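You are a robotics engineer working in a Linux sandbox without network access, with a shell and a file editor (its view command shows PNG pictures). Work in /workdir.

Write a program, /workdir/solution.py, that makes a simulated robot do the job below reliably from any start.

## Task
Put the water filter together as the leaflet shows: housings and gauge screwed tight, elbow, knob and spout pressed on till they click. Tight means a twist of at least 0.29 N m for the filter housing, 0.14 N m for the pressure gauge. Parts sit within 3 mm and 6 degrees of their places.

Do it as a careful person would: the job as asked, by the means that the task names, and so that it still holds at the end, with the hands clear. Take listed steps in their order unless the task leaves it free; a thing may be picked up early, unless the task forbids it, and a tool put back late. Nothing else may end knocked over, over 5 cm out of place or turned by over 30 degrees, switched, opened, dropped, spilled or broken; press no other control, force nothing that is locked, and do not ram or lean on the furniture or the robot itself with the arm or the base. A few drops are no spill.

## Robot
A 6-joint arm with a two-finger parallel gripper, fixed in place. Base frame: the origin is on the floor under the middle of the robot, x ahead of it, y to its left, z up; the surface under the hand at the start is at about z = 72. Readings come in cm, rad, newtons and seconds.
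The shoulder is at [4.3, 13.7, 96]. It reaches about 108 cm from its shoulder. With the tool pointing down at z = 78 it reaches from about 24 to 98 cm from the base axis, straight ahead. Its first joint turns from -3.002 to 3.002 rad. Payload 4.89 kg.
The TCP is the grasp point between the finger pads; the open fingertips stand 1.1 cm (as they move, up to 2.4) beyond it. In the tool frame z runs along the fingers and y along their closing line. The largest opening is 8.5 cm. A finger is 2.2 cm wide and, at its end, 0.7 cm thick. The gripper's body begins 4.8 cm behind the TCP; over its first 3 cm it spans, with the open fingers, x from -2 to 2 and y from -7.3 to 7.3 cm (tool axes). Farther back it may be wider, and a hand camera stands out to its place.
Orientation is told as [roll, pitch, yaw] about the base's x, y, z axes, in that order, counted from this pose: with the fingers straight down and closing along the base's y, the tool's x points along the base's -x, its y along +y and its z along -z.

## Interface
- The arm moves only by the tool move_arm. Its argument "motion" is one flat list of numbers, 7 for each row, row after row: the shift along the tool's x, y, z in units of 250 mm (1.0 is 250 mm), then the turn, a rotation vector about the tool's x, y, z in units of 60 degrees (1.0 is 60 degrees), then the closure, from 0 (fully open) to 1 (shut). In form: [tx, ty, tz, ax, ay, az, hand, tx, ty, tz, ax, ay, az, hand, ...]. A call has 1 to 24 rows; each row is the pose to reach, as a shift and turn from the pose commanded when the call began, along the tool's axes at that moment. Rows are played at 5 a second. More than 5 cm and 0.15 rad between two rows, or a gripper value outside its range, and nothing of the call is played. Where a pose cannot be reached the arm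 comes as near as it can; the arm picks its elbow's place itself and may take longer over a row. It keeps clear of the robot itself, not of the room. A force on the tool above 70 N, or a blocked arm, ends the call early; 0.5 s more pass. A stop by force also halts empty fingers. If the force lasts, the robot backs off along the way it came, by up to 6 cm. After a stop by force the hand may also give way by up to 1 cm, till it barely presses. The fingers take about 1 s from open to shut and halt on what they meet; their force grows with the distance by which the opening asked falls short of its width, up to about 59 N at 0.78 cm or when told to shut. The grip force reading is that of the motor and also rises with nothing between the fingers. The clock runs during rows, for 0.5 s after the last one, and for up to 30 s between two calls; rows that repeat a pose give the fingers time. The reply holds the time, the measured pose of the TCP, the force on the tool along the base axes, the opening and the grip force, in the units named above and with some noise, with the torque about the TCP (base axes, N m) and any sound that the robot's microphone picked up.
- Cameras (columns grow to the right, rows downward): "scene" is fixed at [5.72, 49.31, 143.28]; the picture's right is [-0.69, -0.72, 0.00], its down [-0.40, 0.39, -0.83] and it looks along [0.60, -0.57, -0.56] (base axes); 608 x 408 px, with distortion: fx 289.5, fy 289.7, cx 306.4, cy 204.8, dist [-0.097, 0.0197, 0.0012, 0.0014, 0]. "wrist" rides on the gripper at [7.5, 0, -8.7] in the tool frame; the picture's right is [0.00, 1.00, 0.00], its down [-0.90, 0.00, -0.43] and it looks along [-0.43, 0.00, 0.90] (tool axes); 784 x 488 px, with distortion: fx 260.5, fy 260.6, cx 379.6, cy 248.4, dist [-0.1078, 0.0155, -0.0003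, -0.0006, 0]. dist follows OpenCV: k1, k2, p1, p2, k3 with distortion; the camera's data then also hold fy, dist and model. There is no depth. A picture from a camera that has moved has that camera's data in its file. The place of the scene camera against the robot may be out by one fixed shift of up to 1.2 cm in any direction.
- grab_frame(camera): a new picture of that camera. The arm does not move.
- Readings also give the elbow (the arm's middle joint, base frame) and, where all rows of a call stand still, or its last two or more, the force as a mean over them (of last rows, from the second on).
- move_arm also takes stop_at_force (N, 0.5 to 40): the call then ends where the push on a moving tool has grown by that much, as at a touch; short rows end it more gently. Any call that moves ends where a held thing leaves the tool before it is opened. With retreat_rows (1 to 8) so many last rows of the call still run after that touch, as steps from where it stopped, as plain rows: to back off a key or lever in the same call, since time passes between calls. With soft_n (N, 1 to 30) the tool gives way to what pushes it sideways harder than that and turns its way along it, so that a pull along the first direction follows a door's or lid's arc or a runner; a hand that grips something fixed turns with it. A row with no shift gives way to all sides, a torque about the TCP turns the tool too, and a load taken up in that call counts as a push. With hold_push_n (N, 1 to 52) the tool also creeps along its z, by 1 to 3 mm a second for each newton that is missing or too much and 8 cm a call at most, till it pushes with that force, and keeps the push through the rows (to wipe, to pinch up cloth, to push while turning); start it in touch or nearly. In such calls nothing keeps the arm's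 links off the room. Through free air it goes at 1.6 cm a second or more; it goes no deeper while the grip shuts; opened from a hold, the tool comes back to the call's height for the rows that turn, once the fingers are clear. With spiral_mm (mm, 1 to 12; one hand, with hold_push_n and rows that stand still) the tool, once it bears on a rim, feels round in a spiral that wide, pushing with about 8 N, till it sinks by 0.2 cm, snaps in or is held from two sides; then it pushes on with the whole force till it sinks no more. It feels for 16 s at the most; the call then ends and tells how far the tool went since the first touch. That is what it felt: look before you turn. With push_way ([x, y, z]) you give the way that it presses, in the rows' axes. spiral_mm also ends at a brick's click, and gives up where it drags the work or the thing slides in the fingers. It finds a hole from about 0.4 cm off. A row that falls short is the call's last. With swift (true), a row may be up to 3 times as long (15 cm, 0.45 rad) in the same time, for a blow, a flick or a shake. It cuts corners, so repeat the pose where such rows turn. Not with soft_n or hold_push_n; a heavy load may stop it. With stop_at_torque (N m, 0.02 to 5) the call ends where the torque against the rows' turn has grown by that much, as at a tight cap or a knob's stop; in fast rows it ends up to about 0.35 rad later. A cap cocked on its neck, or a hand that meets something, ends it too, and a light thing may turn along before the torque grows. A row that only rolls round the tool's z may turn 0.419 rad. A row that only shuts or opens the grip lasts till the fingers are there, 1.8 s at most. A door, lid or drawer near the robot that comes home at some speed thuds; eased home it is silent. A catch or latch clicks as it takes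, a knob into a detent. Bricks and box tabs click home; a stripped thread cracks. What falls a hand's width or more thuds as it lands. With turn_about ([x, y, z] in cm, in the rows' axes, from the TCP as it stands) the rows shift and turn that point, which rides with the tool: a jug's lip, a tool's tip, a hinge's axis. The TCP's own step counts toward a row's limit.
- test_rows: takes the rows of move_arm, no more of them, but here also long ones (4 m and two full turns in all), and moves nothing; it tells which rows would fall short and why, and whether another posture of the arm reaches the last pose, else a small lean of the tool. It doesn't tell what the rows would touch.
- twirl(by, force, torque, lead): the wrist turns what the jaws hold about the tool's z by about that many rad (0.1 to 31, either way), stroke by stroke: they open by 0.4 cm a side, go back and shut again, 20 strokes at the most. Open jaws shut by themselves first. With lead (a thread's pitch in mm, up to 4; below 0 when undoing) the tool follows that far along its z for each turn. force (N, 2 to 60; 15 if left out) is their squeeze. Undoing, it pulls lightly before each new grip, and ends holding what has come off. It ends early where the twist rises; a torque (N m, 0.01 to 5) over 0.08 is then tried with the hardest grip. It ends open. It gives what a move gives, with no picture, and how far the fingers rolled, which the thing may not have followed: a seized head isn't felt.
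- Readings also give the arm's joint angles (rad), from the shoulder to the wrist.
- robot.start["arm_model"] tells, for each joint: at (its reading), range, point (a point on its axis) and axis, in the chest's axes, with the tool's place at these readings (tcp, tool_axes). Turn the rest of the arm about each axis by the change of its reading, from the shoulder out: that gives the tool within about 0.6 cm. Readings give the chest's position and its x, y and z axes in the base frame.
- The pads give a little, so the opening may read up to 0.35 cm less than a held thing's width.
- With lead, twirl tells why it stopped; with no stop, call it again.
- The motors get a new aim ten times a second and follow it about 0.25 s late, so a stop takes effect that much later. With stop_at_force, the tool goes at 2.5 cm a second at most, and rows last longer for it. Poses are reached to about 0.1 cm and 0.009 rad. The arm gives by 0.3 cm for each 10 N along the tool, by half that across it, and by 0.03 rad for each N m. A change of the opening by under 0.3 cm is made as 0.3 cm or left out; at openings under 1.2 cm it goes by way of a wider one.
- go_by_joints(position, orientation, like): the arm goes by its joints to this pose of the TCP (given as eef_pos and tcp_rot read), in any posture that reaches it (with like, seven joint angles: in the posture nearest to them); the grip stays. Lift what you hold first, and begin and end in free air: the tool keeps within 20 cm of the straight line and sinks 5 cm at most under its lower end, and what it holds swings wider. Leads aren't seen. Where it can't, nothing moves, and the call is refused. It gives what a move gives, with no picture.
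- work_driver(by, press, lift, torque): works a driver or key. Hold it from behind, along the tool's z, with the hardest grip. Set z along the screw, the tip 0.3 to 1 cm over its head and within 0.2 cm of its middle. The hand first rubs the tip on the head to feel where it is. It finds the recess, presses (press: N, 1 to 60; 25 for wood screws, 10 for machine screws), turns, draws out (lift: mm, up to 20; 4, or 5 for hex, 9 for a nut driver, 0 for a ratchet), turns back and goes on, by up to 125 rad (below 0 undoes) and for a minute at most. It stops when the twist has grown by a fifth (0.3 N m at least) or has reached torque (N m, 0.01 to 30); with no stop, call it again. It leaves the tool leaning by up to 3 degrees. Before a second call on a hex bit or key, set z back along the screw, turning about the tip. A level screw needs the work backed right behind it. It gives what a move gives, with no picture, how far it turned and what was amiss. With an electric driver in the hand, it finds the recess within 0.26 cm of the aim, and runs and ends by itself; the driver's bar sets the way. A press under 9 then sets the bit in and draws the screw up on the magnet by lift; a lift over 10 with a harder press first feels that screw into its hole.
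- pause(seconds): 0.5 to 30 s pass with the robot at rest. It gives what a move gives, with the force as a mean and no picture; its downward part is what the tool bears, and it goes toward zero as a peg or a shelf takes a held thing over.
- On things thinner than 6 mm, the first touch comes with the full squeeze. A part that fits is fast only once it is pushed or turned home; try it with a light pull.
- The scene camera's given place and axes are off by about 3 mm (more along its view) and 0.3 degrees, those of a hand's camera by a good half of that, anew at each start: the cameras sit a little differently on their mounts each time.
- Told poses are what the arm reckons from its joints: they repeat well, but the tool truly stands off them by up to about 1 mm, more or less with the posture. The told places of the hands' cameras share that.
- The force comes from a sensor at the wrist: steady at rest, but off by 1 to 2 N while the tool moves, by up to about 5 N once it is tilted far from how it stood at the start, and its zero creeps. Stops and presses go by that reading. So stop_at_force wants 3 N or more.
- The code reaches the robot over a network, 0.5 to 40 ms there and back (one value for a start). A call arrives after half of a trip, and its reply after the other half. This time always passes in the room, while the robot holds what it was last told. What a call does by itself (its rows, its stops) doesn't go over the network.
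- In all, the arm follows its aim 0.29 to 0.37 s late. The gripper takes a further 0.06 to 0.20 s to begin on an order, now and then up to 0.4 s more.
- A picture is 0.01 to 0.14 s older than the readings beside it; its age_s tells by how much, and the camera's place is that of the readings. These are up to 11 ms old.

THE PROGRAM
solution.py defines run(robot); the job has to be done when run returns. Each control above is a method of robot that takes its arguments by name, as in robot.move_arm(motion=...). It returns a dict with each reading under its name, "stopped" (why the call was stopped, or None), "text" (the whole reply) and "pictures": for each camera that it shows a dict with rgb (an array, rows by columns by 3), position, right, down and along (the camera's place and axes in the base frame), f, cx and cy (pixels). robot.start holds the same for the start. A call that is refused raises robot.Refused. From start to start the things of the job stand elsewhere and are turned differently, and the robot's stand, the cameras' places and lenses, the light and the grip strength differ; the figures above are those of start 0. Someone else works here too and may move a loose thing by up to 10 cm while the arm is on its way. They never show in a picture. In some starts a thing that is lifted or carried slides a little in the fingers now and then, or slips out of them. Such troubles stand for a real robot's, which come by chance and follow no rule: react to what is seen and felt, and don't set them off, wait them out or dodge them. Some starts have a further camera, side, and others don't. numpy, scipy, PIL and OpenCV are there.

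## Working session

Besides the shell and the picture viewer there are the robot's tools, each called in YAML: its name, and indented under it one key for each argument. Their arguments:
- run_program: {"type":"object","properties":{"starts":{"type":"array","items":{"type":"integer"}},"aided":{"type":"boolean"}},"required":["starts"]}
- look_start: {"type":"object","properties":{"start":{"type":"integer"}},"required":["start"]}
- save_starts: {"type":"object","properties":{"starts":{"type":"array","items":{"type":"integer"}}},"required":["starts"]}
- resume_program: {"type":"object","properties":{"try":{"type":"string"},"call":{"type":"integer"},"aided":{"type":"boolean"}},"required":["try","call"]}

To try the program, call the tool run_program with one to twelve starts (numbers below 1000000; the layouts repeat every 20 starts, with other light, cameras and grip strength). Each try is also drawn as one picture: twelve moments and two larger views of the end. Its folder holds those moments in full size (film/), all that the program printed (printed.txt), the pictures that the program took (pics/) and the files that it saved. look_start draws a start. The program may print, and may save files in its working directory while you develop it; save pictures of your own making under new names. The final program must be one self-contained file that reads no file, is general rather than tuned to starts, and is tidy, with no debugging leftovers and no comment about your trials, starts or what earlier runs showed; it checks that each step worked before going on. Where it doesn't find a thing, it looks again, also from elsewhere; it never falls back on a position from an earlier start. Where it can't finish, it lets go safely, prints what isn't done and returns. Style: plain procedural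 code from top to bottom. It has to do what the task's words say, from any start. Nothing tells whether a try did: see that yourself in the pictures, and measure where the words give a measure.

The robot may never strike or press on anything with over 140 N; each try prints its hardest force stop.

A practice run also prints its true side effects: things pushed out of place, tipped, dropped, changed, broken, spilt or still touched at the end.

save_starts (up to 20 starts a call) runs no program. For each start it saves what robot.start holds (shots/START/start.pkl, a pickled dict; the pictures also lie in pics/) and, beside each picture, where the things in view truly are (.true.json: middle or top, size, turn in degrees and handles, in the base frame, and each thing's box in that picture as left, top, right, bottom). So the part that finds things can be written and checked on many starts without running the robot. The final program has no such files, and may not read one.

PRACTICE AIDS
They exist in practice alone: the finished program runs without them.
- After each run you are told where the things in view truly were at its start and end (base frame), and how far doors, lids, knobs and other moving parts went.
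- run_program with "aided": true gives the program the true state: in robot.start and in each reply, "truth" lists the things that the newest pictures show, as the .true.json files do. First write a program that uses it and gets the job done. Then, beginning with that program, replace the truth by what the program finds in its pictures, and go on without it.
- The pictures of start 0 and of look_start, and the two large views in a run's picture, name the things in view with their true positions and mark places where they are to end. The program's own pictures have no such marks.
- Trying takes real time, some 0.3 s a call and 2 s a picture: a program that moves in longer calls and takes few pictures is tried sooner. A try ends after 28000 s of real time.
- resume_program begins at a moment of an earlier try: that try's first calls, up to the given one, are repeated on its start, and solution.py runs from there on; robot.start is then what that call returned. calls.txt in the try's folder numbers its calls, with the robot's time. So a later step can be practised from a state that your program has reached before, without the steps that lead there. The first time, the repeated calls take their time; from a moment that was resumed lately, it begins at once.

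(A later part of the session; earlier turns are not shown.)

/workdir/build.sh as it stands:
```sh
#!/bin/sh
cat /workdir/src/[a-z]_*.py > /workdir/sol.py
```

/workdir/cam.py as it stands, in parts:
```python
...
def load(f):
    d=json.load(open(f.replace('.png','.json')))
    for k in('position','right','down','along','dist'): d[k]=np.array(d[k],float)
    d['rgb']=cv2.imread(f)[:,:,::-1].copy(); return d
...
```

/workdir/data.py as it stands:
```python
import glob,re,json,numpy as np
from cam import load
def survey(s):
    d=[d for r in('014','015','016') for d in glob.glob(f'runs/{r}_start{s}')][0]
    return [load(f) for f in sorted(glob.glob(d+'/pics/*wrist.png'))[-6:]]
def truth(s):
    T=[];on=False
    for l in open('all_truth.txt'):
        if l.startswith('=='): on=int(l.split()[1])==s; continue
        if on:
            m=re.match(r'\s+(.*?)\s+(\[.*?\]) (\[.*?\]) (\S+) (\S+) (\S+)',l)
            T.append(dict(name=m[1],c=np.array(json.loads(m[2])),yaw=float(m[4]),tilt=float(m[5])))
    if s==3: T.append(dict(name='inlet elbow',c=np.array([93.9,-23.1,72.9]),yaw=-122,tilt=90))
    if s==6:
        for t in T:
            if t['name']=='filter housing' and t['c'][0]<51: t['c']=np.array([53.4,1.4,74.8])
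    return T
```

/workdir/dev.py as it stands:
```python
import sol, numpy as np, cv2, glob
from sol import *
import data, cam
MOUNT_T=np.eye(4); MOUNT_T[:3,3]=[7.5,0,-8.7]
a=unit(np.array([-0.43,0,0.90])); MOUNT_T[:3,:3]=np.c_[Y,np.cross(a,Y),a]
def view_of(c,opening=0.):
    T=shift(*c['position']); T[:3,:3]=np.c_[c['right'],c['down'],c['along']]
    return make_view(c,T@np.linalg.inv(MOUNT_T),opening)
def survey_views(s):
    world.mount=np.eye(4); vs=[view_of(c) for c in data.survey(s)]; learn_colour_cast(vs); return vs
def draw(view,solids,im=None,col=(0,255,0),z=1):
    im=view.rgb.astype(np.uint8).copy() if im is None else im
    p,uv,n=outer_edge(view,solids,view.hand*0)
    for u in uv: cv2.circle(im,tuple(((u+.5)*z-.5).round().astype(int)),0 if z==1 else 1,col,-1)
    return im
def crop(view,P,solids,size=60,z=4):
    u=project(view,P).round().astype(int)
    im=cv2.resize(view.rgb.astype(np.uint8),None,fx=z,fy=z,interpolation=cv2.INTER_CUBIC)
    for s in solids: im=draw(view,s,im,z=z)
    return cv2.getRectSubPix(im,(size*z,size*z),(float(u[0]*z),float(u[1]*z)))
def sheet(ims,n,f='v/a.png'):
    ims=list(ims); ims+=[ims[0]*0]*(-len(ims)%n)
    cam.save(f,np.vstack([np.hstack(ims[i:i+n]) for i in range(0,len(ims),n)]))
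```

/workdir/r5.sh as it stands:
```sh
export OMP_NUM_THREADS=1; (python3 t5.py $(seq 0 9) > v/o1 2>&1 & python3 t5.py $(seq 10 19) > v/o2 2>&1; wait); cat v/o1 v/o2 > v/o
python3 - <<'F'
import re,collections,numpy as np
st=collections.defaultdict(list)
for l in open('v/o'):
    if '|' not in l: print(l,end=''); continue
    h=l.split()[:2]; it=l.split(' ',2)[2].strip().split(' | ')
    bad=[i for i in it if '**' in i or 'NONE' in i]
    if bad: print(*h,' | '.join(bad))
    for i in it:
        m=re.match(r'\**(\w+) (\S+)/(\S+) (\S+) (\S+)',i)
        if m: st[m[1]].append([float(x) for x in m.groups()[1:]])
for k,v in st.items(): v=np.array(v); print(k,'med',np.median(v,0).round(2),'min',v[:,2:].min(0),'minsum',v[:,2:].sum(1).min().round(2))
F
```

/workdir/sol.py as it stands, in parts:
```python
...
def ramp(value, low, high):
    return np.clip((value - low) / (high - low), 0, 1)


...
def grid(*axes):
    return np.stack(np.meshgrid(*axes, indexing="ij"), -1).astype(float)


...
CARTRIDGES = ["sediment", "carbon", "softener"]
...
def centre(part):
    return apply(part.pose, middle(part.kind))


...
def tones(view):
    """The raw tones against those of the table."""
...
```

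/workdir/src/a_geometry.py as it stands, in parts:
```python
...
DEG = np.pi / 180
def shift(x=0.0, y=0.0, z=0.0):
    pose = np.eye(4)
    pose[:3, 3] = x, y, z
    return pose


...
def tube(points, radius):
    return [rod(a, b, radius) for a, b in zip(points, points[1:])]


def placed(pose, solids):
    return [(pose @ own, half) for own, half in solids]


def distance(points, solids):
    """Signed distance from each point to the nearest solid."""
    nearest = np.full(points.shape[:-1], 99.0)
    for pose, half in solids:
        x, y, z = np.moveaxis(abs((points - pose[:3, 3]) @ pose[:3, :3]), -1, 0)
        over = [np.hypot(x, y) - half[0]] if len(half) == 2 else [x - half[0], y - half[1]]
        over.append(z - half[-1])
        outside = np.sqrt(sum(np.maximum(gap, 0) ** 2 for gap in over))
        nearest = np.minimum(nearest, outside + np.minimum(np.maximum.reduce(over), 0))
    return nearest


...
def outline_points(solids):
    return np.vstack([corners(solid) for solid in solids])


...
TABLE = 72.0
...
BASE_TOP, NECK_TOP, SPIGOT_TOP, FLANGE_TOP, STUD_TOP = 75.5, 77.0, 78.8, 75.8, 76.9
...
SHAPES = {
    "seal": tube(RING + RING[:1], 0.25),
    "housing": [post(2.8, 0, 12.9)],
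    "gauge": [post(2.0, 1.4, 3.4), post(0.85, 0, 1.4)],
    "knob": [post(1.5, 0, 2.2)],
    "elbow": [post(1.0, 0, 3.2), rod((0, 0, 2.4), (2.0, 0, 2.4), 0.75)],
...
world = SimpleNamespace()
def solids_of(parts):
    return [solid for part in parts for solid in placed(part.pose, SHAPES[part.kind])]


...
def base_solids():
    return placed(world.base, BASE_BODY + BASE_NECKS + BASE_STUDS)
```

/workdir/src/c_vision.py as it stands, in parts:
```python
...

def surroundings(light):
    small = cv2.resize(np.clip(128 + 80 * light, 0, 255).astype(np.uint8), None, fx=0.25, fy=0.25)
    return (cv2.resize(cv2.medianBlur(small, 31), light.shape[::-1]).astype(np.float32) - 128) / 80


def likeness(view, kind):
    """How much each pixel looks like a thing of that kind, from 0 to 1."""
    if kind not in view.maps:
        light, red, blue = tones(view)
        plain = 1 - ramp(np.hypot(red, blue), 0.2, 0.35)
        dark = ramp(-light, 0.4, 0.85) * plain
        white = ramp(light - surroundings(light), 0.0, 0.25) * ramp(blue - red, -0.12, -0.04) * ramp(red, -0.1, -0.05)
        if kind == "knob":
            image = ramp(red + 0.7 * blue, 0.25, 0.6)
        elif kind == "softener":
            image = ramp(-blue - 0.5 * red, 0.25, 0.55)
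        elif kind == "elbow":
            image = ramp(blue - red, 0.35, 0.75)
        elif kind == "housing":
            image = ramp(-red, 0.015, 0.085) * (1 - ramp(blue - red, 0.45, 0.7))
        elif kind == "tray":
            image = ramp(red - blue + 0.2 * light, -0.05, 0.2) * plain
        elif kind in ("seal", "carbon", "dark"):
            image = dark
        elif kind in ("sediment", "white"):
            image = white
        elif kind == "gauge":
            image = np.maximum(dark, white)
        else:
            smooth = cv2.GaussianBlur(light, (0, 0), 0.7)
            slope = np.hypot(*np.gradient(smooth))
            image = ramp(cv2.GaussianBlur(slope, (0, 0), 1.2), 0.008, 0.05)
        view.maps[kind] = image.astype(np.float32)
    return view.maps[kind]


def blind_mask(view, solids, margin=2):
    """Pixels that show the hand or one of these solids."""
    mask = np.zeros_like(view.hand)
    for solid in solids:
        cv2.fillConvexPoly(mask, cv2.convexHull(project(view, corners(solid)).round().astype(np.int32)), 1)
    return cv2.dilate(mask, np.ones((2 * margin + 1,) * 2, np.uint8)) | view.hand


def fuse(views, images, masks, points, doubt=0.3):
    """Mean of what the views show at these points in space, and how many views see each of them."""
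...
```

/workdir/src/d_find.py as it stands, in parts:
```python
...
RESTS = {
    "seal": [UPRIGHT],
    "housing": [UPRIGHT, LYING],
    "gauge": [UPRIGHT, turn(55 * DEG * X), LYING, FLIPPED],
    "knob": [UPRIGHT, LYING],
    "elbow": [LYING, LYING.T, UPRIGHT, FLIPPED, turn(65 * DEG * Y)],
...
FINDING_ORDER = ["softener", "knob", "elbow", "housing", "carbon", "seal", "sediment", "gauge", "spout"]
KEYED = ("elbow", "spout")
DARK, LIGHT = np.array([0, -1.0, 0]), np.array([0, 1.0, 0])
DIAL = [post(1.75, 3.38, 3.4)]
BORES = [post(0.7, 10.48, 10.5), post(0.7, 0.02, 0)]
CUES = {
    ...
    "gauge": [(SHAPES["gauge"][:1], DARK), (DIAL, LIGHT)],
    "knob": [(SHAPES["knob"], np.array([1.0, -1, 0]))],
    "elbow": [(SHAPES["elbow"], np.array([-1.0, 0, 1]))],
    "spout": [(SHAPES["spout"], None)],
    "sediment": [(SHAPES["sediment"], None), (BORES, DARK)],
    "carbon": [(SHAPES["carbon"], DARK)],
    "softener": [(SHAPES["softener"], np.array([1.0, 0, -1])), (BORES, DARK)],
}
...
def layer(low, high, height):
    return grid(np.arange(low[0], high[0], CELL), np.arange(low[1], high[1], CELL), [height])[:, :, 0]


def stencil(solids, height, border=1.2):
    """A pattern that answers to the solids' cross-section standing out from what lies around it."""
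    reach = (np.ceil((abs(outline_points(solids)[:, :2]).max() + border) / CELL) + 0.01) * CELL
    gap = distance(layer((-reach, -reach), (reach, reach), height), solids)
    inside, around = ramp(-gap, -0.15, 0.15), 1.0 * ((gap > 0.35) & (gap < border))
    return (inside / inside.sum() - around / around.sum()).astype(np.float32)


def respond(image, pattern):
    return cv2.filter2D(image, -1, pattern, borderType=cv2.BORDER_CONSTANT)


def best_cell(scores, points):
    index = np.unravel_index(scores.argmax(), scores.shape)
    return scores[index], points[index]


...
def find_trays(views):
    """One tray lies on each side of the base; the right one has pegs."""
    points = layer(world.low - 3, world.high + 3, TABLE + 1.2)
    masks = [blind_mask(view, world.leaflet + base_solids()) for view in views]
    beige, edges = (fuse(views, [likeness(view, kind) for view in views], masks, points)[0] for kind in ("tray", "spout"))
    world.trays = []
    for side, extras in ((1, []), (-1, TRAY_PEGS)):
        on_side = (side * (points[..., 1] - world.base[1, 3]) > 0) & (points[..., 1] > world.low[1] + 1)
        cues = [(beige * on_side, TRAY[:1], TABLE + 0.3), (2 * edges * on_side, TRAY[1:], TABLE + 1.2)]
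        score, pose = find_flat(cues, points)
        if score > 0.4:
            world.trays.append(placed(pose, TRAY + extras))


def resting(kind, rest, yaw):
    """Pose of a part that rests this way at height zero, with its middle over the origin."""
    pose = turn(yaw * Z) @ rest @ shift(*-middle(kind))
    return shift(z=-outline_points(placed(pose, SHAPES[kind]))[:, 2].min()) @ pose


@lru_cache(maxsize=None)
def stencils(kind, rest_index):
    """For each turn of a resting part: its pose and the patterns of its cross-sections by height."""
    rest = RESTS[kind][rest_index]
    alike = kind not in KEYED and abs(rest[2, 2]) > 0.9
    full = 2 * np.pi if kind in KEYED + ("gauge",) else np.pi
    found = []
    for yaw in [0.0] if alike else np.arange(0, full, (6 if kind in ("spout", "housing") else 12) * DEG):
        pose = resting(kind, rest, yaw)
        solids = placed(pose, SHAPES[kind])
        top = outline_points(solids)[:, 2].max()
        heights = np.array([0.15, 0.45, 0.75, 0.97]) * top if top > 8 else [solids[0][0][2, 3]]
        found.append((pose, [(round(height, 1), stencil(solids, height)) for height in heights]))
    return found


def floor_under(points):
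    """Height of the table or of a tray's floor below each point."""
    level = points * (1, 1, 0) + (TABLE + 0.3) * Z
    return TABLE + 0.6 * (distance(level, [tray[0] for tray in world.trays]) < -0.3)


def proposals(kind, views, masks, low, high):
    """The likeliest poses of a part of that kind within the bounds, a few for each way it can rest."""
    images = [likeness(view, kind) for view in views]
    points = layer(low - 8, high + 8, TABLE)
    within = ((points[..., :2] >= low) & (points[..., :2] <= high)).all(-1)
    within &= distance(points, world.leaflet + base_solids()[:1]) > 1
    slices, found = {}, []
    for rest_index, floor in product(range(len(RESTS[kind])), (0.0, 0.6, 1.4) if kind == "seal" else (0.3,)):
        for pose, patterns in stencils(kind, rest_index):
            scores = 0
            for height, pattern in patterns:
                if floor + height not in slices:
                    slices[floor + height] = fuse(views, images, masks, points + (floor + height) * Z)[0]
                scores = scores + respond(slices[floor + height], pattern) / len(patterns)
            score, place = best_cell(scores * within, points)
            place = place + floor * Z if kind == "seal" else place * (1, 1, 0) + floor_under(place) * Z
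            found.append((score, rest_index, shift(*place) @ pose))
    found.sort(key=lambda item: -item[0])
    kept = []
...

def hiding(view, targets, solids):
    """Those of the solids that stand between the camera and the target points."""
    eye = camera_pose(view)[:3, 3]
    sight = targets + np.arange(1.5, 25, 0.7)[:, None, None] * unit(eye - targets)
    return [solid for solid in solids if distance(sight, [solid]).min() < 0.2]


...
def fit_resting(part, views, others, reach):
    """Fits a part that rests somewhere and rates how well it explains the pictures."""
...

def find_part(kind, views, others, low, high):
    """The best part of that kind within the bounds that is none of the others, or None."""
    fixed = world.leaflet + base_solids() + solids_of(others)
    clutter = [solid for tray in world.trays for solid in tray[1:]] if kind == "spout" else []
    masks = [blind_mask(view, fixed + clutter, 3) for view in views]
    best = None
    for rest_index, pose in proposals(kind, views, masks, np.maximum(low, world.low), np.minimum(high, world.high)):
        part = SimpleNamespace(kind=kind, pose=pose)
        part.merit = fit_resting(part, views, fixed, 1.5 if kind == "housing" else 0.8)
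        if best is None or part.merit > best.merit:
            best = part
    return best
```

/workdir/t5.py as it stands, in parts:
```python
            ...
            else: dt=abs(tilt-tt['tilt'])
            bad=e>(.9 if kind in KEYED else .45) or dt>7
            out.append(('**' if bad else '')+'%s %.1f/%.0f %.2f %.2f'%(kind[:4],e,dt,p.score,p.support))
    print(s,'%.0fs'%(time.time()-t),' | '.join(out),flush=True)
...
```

View /workdir/v/a.png

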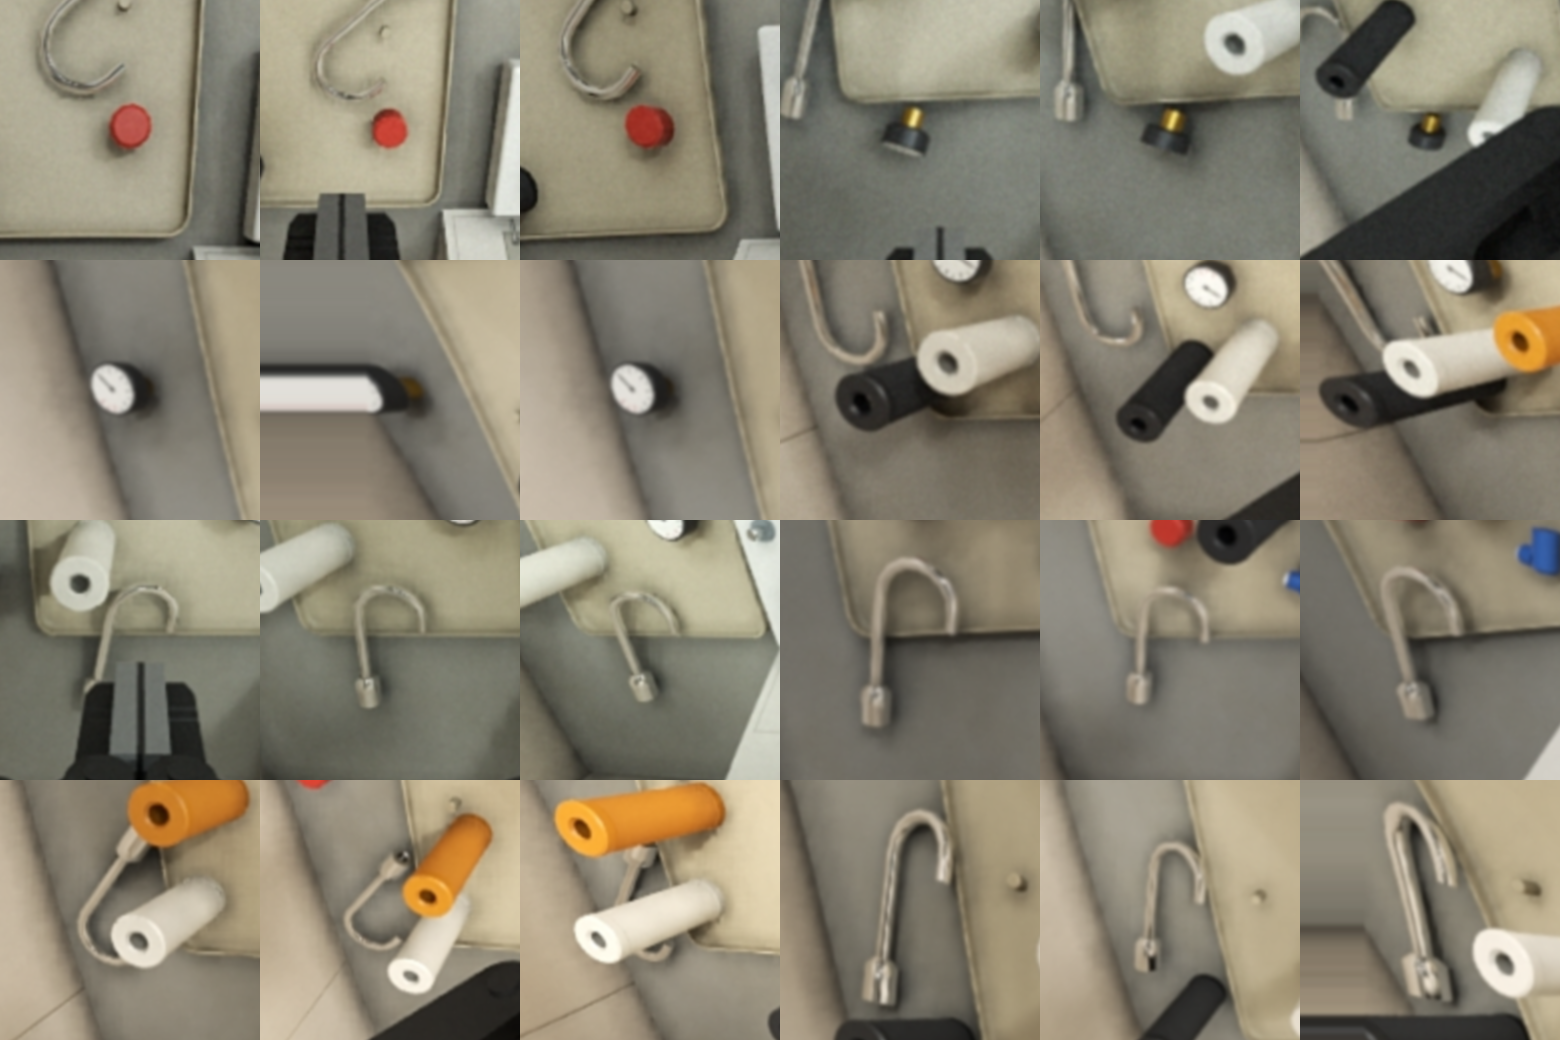

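```bash
cd /workdir && python3 - <<'F'
import re
p='src/a_geometry.py'; s=open(p).read()
s=s.replace('''def distance(points, solids):
    """Signed distance from each point to the nearest solid."""
    nearest = np.full(points.shape[:-1], 99.0)
    for pose, half in solids:
        x, y, z''','''def distance(points, solids, limit=12.0):
    """Signed distance from each point to the nearest solid, up to the limit."""
    nearest = np.full(points.shape[:-1], limit)
    low, high = points.reshape(-1, 3).min(0), points.reshape(-1, 3).max(0)
    for pose, half in solids:
        if np.linalg.norm(pose[:3, 3] - pose[:3, 3].clip(low, high)) > np.linalg.norm(half) + limit:
            continue
        x, y, z''')
open(p,'w').write(s)

p='src/d_find.py'; s=open(p).read()
a=s.index('@lru_cache(maxsize=None)\ndef stencils'); b=s.index('def hiding')
s=s[:a]+'''@lru_cache(maxsize=None)
def stencils(kind, rest_index):
    """For each turn of a resting part: its pose and patterns, each with a height and a look, that must all answer."""
    rest = RESTS[kind][rest_index]
    alike = kind not in KEYED and abs(rest[2, 2]) > 0.9
    full = 2 * np.pi if kind in KEYED + ("gauge",) else np.pi
    found = []
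    for yaw in [0.0] if alike else np.arange(0, full, (6 if kind in ("spout", "housing") else 12) * DEG):
        pose = resting(kind, rest, yaw)
        solids = placed(pose, SHAPES[kind])
        top, level = outline_points(solids)[:, 2].max(), solids[0][0][2, 3]
        if kind == "spout":
            pieces = [(solids[cut], 0.5 if top < 8 else solids[cut][0][0][2, 3], kind) for cut in SPOUT_PIECES]
        elif kind == "gauge" and rest_index == 0:
            pieces = [(placed(pose, DIAL), 3.39, "white"), (solids, level, "gauge")]
        elif kind == "gauge":
            pieces = [(solids[:1], level, "gauge"), (solids[1:], solids[1][0][2, 3], "brass")]
        else:
            pieces = [(solids, height, kind) for height in (top * np.array([0.15, 0.45, 0.75, 0.97]) if top > 8 else [level])]
        found.append((pose, [(round(height, 1), look, stencil(piece, height)) for piece, height, look in pieces]))
    return found


def floor_under(points):
    """Height of the table, of a tray's floor or of the base below each point."""
    level = points * (1, 1, 0) + (TABLE + 0.3) * Z
    on_tray, on_base = (distance(level, solids) < -0.25 for solids in ([tray[0] for tray in world.trays], base_solids()[:1]))
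    return np.where(on_base, BASE_TOP, TABLE + 0.6 * on_tray)


def proposals(kind, views, masks, low, high):
    """The likeliest poses of a part of that kind within the bounds, a few for each way it can rest."""
    points = layer(low - 8, high + 8, TABLE)
    floor = floor_under(points)
    within = ((points[..., :2] >= low) & (points[..., :2] <= high)).all(-1) & (distance(points, world.leaflet) > 1)
    slices, found = {}, []
    for rest_index, lift in product(range(len(RESTS[kind])), LIFTS.get(kind, (0.3, 3.5))):
        allowed = within & ((floor == BASE_TOP) == (lift > 3))
        for pose, patterns in stencils(kind, rest_index) if allowed.any() else []:
            scores = 0
            for height, look, pattern in patterns:
                if (lift + height, look) not in slices:
                    images = [likeness(view, look) for view in views]
                    slices[lift + height, look] = fuse(views, images, masks, points + (lift + height) * Z)[0]
                scores = scores + np.sqrt(np.maximum(respond(slices[lift + height, look], pattern), 0)) / len(patterns)
            score, place = best_cell(scores ** 2 * allowed, points)
            place[2] = TABLE + lift if kind in LIFTS else floor_under(place)
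            found.append((score, rest_index, shift(*place) @ pose))
    found.sort(key=lambda item: -item[0])
    kept = []
    for score, rest_index, pose in found:
        rivals = [other for _, index, other in kept if index == rest_index]
        if score > max(0.4 * found[0][0], 0.05) and len(rivals) < (3 if kind in KEYED else 2) and not any(
                abs(pose - other)[:3, :3].max() < 0.5 and abs(pose - other)[:3, 3].max() < 3 for other in rivals):
            kept.append((score, rest_index, pose))
    return kept


'''+s[b:]
s=s.replace('''    return scores[index], points[index]''','''    return scores[index], points[index].copy()''')
s=s.replace('''KEYED = ("elbow", "spout")
''','''KEYED = ("elbow", "spout")
LIFTS = {"seal": (0.0, 0.6, 1.4, 3.5), "spout": (0.2, 0.9, 3.8)}
SPOUT_PIECES = [slice(0, 1), slice(1, 2), slice(2, 6), slice(6, None)]
''')
a=s.index('def find_part')
s=s[:a]+'''def borders():
    """Long edges that are no part: those of the table, the trays and the leaflet."""
    (front, right), (back, left) = world.low, world.high
    rim = [(front, right, TABLE), (front, left, TABLE), (back, left, TABLE), (back, right, TABLE)]
    return tube(rim + rim[:1], 0.9)


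def find_part(kind, views, others, low, high):
    """The best part of that kind within the bounds that is none of the others, or None."""
    fixed = world.leaflet + base_solids() + solids_of(others)
    clutter = borders() + [solid for tray in world.trays for solid in tray[1:]] if kind == "spout" else []
    masks = [blind_mask(view, fixed, 3) | blind_mask(view, clutter, 1) for view in views]
    best = None
    for score, rest_index, pose in proposals(kind, views, masks, np.maximum(low, world.low + 1), np.minimum(high, world.high - 1)):
        part = SimpleNamespace(kind=kind, pose=pose, first=score)
        part.merit = fit_resting(part, views, fixed, 1.5 if kind == "housing" else 0.8) + score
        if best is None or part.merit > best.merit:
            best = part
    return best


'''
open(p,'w').write(s)
p='src/c_vision.py'; s=open(p).read()
s=s.replace('''        elif kind == "softener":''','''        elif kind in ("softener", "brass"):''')
open(p,'w').write(s)
s=open('t5.py').read()
s=s.replace("'%s %.1f/%.0f %.2f %.2f'%(kind[:4],e,dt,p.score,p.support)","'%s %.1f/%.0f %.2f %.2f %.2f'%(kind[:4],e,dt,p.score,p.support,p.first)").replace("e>(.9 if kind in KEYED else .45)","e>(.9 if kind in KEYED+('housing',) else .5)")
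open('t5.py','w').write(s)
s=open('r5.sh').read()
s=s.replace(r"(\S+)/(\S+) (\S+) (\S+)",r"(\S+)/(\S+) (\S+) (\S+) (\S+)")
open('r5.sh','w').write(s)
F
grep -n "def blind_mask" -A8 src/c_vision.py | head -3; ./build.sh; time sh r5.sh
```

```text
120:def blind_mask(view, solids, margin=2):
121-    """Pixels that show the hand or one of these solids."""
122-    mask = np.zeros_like(view.hand)
0 19s **knob 0.2/89 0.76 0.52 0.79
1 18s **knob 0.2/90 0.83 0.56 0.78 | **spou 48.1/6 0.41 0.38 0.27
2 19s **knob 0.1/90 0.84 0.55 0.82 | **spou 18.8/3 0.28 0.37 0.37
3 18s **knob 0.2/89 0.81 0.57 0.78 | **spou 25.0/5 0.34 0.35 0.28
4 18s **knob 0.2/90 0.77 0.50 0.81 | **spou 1.9/1 0.30 0.38 0.31
5 18s **knob 0.1/88 0.82 0.56 0.80 | **spou 29.0/5 0.35 0.36 0.32
6 18s **knob 0.2/90 0.70 0.38 0.60 | **spou 60.7/7 0.30 0.40 0.36
7 18s **knob 0.1/90 0.90 0.54 0.75 | **spou 3.1/6 0.17 0.42 0.28
8 18s **knob 0.3/90 0.85 0.61 0.76 | **elbo 0.5/25 0.65 0.55 0.72 | **spou 8.1/6 0.12 0.38 0.38
9 19s **knob 0.2/88 0.84 0.55 0.81 | **spou 19.8/3 0.29 0.38 0.35
10 20s **knob 0.2/89 0.84 0.53 0.78
12 18s **knob 0.1/89 0.86 0.63 0.77 | **carb 25.3/89 0.50 0.33 0.42 | **spou 26.1/4 0.24 0.29 0.31
13 19s **knob 0.2/89 0.89 0.57 0.79
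15 18s **knob 0.2/89 0.80 0.53 0.80 | **hous 2.4/1 0.62 0.38 0.62 | **spou 60.8/3 0.33 0.36 0.30
16 18s **knob 0.1/90 0.85 0.58 0.77
17 18s **knob 0.2/88 0.60 0.41 0.75
18 18s **knob 0.2/89 0.81 0.60 0.80
19 19s **knob 0.2/90 0.84 0.59 0.81 | **spou 15.7/3 0.27 0.39 0.37
soft med [0.1  0.   0.8  0.7  0.52] min [0.7  0.63 0.45] minsum 1.78
knob med [ 0.2  89.    0.82  0.55  0.79] min [0.6  0.38 0.6 ] minsum 1.68
elbo med [0.2  1.   0.72 0.61 0.81] min [0.6  0.51 0.66] minsum 1.81
hous med [0.1  0.   0.64 0.57 0.46] min [0.52 0.35 0.35] minsum 1.31
carb med [0.1  0.   0.81 0.66 0.44] min [0.5  0.33 0.33] minsum 1.25
seal med [0.1  0.   0.73 0.66 0.7 ] min [0.63 0.56 0.58] minsum 1.92
sedi med [0.1  0.   0.55 0.66 0.38] min [0.35 0.56 0.28] minsum 1.31
gaug med [0.1  0.   0.64 0.57 0.69] min [0.35 0.41 0.51] minsum 1.34
spou med [5.6  3.   0.3  0.38 0.32] min [0.12 0.29 0.27] minsum 0.84
real	3m8.177s
user	6m11.032s
sys	0m1.227s
```

```bash
cd /workdir && cat > t9.py <<'F'
from dev import *
import pickle,sys
ims=[]
def med(im,k=21):
    return (cv2.medianBlur(np.clip(128+150*im,0,255).astype(np.uint8),k).astype(np.float32)-128)/150
for s in map(int,sys.argv[1:]):
    vs=survey_views(s); vars(world).update(pickle.load(open(f'v/w{s}.pk','rb'))); parts=pickle.load(open(f'v/p{s}.pk','rb'))
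    others=parts[:-1]
    t=[t for t in data.truth(s) if 'spout' in t['name']][0]
    fixed = world.leaflet + base_solids() + solids_of(others)
    masks=[blind_mask(v,fixed,3) for v in vs]
    pts=grid(t['c'][0]+np.arange(13,-13,-.13),t['c'][1]+np.arange(13,-13,-.13),[t['c'][2]])[:,:,0]
    rgb=np.stack([fuse(vs,[v.rgb[...,i].copy() for v in vs],masks,pts,.01)[0] for i in range(3)],-1)
    row=[rgb]
    for i,g in((0,400),(1,1500),(2,1500)):
        im=fuse(vs,[tones(v)[i]-med(tones(v)[i]) for v in vs],masks,pts,.01)[0]
        row.append(np.dstack([128+g*im]*3))
    ims+=[np.clip(r,0,255).astype(np.uint8) for r in row]
sheet(ims,8)
F
python3 t9.py 1 2 3 4 5 6 7 8 9 12
```

```text
(no output)
```

View /workdir/v/a.png

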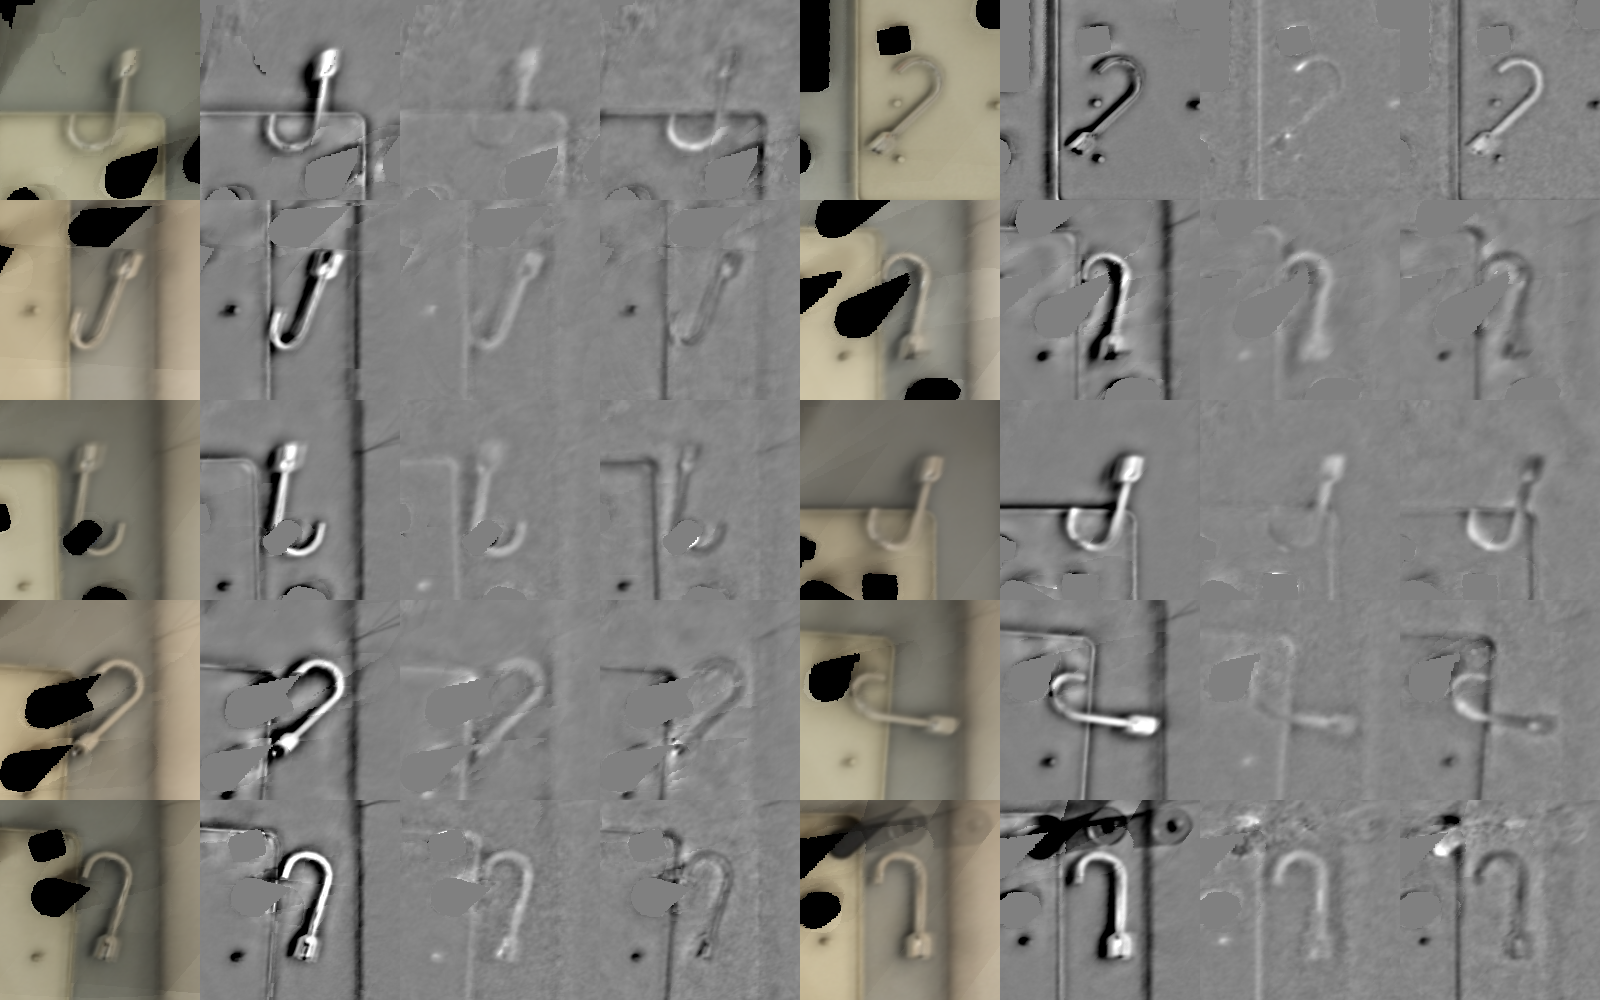

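```bash
cd /workdir && python3 - <<'F'
p='src/c_vision.py'; s=open(p).read()
s=s.replace('''        else:
            smooth = cv2''','''        elif kind == "spout":
            sheen = light + 3.5 * blue
            image = ramp(sheen - surroundings(sheen, 9), -0.03, 0.22)
        else:
            smooth = cv2''')
s=s.replace("def surroundings(light):","def surroundings(light, size=31):").replace("medianBlur(small, 31)","medianBlur(small, size)")
open(p,'w').write(s)
p='src/d_find.py'; s=open(p).read()
s=s.replace('for kind in ("tray", "spout"))','for kind in ("tray", "edge"))')
s=s.replace('"spout": [(SHAPES["spout"], None)]','"spout": [(SHAPES["spout"], np.array([0.3, -2.2, 2.8]))]')
s=s.replace('''clutter = borders() + [solid for tray in world.trays for solid in tray[1:]] if kind == "spout" else []''','''clutter = borders() if kind == "spout" else []''')
open(p,'w').write(s)
F
cat > t10.py <<'F'
from dev import *
import time,sys,pickle
kind=sys.argv[1]
for s in map(int,sys.argv[2:]):
    vs=survey_views(s); T=data.truth(s); vars(world).update(pickle.load(open(f'v/w{s}.pk','rb'))); parts=pickle.load(open(f'v/p{s}.pk','rb'))
    others=parts[:[p.kind for p in parts].index(kind)]
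    t=[t for t in T if kind in t['name']][0]
    fixed = world.leaflet + base_solids() + solids_of(others)
    masks=[blind_mask(v,fixed,3)|blind_mask(v,borders() if kind=='spout' else [],1) for v in vs]
    out=[]
    for sc,ri,pose in proposals(kind,vs,masks,world.low+1,world.high-1):
        p=SimpleNamespace(kind=kind,pose=pose); fit_resting(p,vs,fixed,.8)
        out.append((sc+p.score+p.support,'r%d e%.1f %.2f %.2f %.2f'%(ri,np.linalg.norm(centre(p)-t['c']),sc,p.score,p.support)))
    print(s,' | '.join(o[1] for o in sorted(out)[::-1][:3]),flush=True)
F
cat > r10.sh <<'F'
export OMP_NUM_THREADS=1; (python3 t10.py $1 $(seq 0 9) > v/o1 2>&1 & python3 t10.py $1 $(seq 10 19) > v/o2 2>&1; wait); cat v/o1 v/o2
F
./build.sh; sh r10.sh spout; python3 t10.py knob 0 1 2
```

```text
0 r0 e0.2 0.44 0.38 0.44 | r1 e1.8 0.24 0.27 0.18 | r0 e5.7 0.22 0.25 0.18
1 r1 e0.6 0.44 0.42 0.40 | r0 e1.6 0.28 0.28 0.30 | r1 e2.4 0.28 0.17 0.25
2 r0 e0.2 0.30 0.30 0.37 | r1 e30.9 0.22 0.35 0.12 | r1 e62.3 0.23 0.15 0.15
3 r1 e83.6 0.24 0.24 0.20 | r0 e0.6 0.23 0.18 0.20 | r0 e71.5 0.20 0.13 0.20
4 r1 e84.5 0.33 0.38 0.20 | r0 e1.2 0.28 0.24 0.18 | r0 e83.2 0.25 0.25 0.20
5 r0 e0.4 0.35 0.34 0.44 | r1 e1.6 0.23 0.20 0.21 | r0 e85.2 0.20 0.23 0.20
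6 r1 e0.4 0.39 0.48 0.37 | r1 e80.0 0.38 0.34 0.21 | r0 e5.2 0.21 0.25 0.20
7 r0 e0.6 0.23 0.39 0.44 | r0 e84.3 0.27 0.19 0.21 | r1 e85.4 0.22 0.26 0.15
8 r1 e0.3 0.42 0.53 0.50 | r0 e2.1 0.23 0.30 0.26 | r0 e2.0 0.20 0.27 0.27
9 r0 e0.3 0.53 0.34 0.39 | r1 e3.6 0.35 0.19 0.21 | r1 e1.7 0.31 0.18 0.22
10 r1 e0.4 0.52 0.43 0.42 | r0 e1.8 0.25 0.28 0.25 | r1 e1.6 0.24 0.21 0.24
11 r1 e0.4 0.35 0.23 0.34 | r1 e77.2 0.29 0.23 0.24 | r0 e1.1 0.28 0.23 0.22
12 r0 e86.3 0.26 0.33 0.26 | r0 e0.4 0.26 0.25 0.30 | r1 e82.3 0.21 0.14 0.22
13 r1 e0.3 0.44 0.43 0.44 | r0 e5.1 0.27 0.29 0.28 | r0 e1.9 0.22 0.24 0.27
14 r0 e0.6 0.47 0.33 0.34 | r1 e2.1 0.34 0.26 0.19 | r0 e2.9 0.32 0.20 0.22
15 r0 e0.3 0.59 0.42 0.45 | r0 e2.4 0.35 0.28 0.22 | r1 e1.6 0.30 0.27 0.24
16 r0 e0.9 0.42 0.28 0.29 | r1 e1.4 0.27 0.18 0.21 | r1 e1.0 0.27 0.18 0.19
17 r1 e0.2 0.44 0.44 0.47 | r1 e0.8 0.26 0.25 0.36 | r0 e1.4 0.23 0.24 0.32
18 r0 e0.5 0.45 0.35 0.37 | r1 e84.7 0.31 0.39 0.15 | r1 e1.7 0.29 0.23 0.31
19 r1 e63.3 0.32 0.24 0.26 | r0 e0.4 0.31 0.19 0.31 | r0 e67.8 0.23 0.28 0.14
0 r1 e0.0 0.79 0.76 0.52 | r1 e0.0 0.77 0.74 0.52 | r0 e0.1 0.79 0.70 0.50
1 r1 e0.4 0.78 0.83 0.56 | r1 e0.4 0.72 0.80 0.52 | r0 e0.3 0.74 0.74 0.52
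2 r1 e0.2 0.82 0.84 0.55 | r0 e0.2 0.82 0.77 0.55 | r1 e0.2 0.79 0.81 0.53
```

```bash
cd /workdir && python3 - <<'F'
p='src/d_find.py'; s=open(p).read()
s=s.replace('np.array([1.0, -1, 0])','np.array([0.3, -1, 0])').replace('np.array([-1.0, 0, 1])','np.array([-1.0, 0, 0.3])').replace('np.array([1.0, 0, -1])','np.array([0.25, 0, -1])')
a=s.index('def borders'); b=s.index('def find_part')
s=s[:a]+'''def borders():
    """The table's open edges and its joints with the walls."""
    (front, right), (back, left) = world.low, world.high
    rim = [(front, right, TABLE), (front, left, TABLE), (back, left, TABLE), (back, right, TABLE)]
    return tube(rim[:3], 3.5) + tube(rim[2:] + rim[:1], 0.7)


'''+s[b:]
s=s.replace('''1.5 if kind == "housing" else 0.8) + score
''','''1.5 if kind == "housing" else 0.8) + score
        part.merit -= 0.2 * (kind in ROUND_AND_STANDING and rest_index > 0)
''').replace('KEYED = ("elbow", "spout")\n','KEYED = ("elbow", "spout")\nROUND_AND_STANDING = ["knob", "gauge"] + CARTRIDGES\n')
open(p,'w').write(s)
F
./build.sh; python3 t10.py knob 0 1 2; sh r5.sh
```

```text
0 r0 e0.1 0.79 0.70 0.61 | r1 e0.2 0.79 0.77 0.54 | r1 e0.1 0.77 0.75 0.49
1 r1 e0.4 0.78 0.84 0.54 | r0 e0.3 0.74 0.74 0.61 | r1 e0.4 0.72 0.80 0.48
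2 r0 e0.2 0.82 0.77 0.65 | r1 e0.2 0.82 0.85 0.50 | r1 e0.2 0.79 0.81 0.49
1 18s **spou 0.6/7 0.42 0.40 0.44
4 18s **spou 1.2/1 0.24 0.18 0.28
8 18s **elbo 0.3/27 0.66 0.53 0.72
12 18s **carb 25.3/89 0.50 0.33 0.42
15 18s **hous 2.4/1 0.62 0.38 0.62
soft med [0.1  0.   0.8  0.69 0.52] min [0.7  0.61 0.45] minsum 1.83
knob med [0.1  0.   0.74 0.6  0.77] min [0.53 0.32 0.6 ] minsum 1.52
elbo med [0.2  1.   0.72 0.64 0.81] min [0.61 0.53 0.66] minsum 1.84
hous med [0.1  0.   0.64 0.57 0.46] min [0.52 0.35 0.35] minsum 1.31
carb med [0.1  0.   0.81 0.66 0.44] min [0.5  0.33 0.33] minsum 1.25
seal med [0.1  0.   0.73 0.66 0.7 ] min [0.63 0.56 0.58] minsum 1.92
sedi med [0.1  0.   0.55 0.66 0.38] min [0.35 0.56 0.28] minsum 1.31
gaug med [0.1  0.   0.64 0.57 0.69] min [0.35 0.41 0.51] minsum 1.34
spou med [0.3  2.   0.34 0.38 0.42] min [0.18 0.18 0.23] minsum 0.61
```

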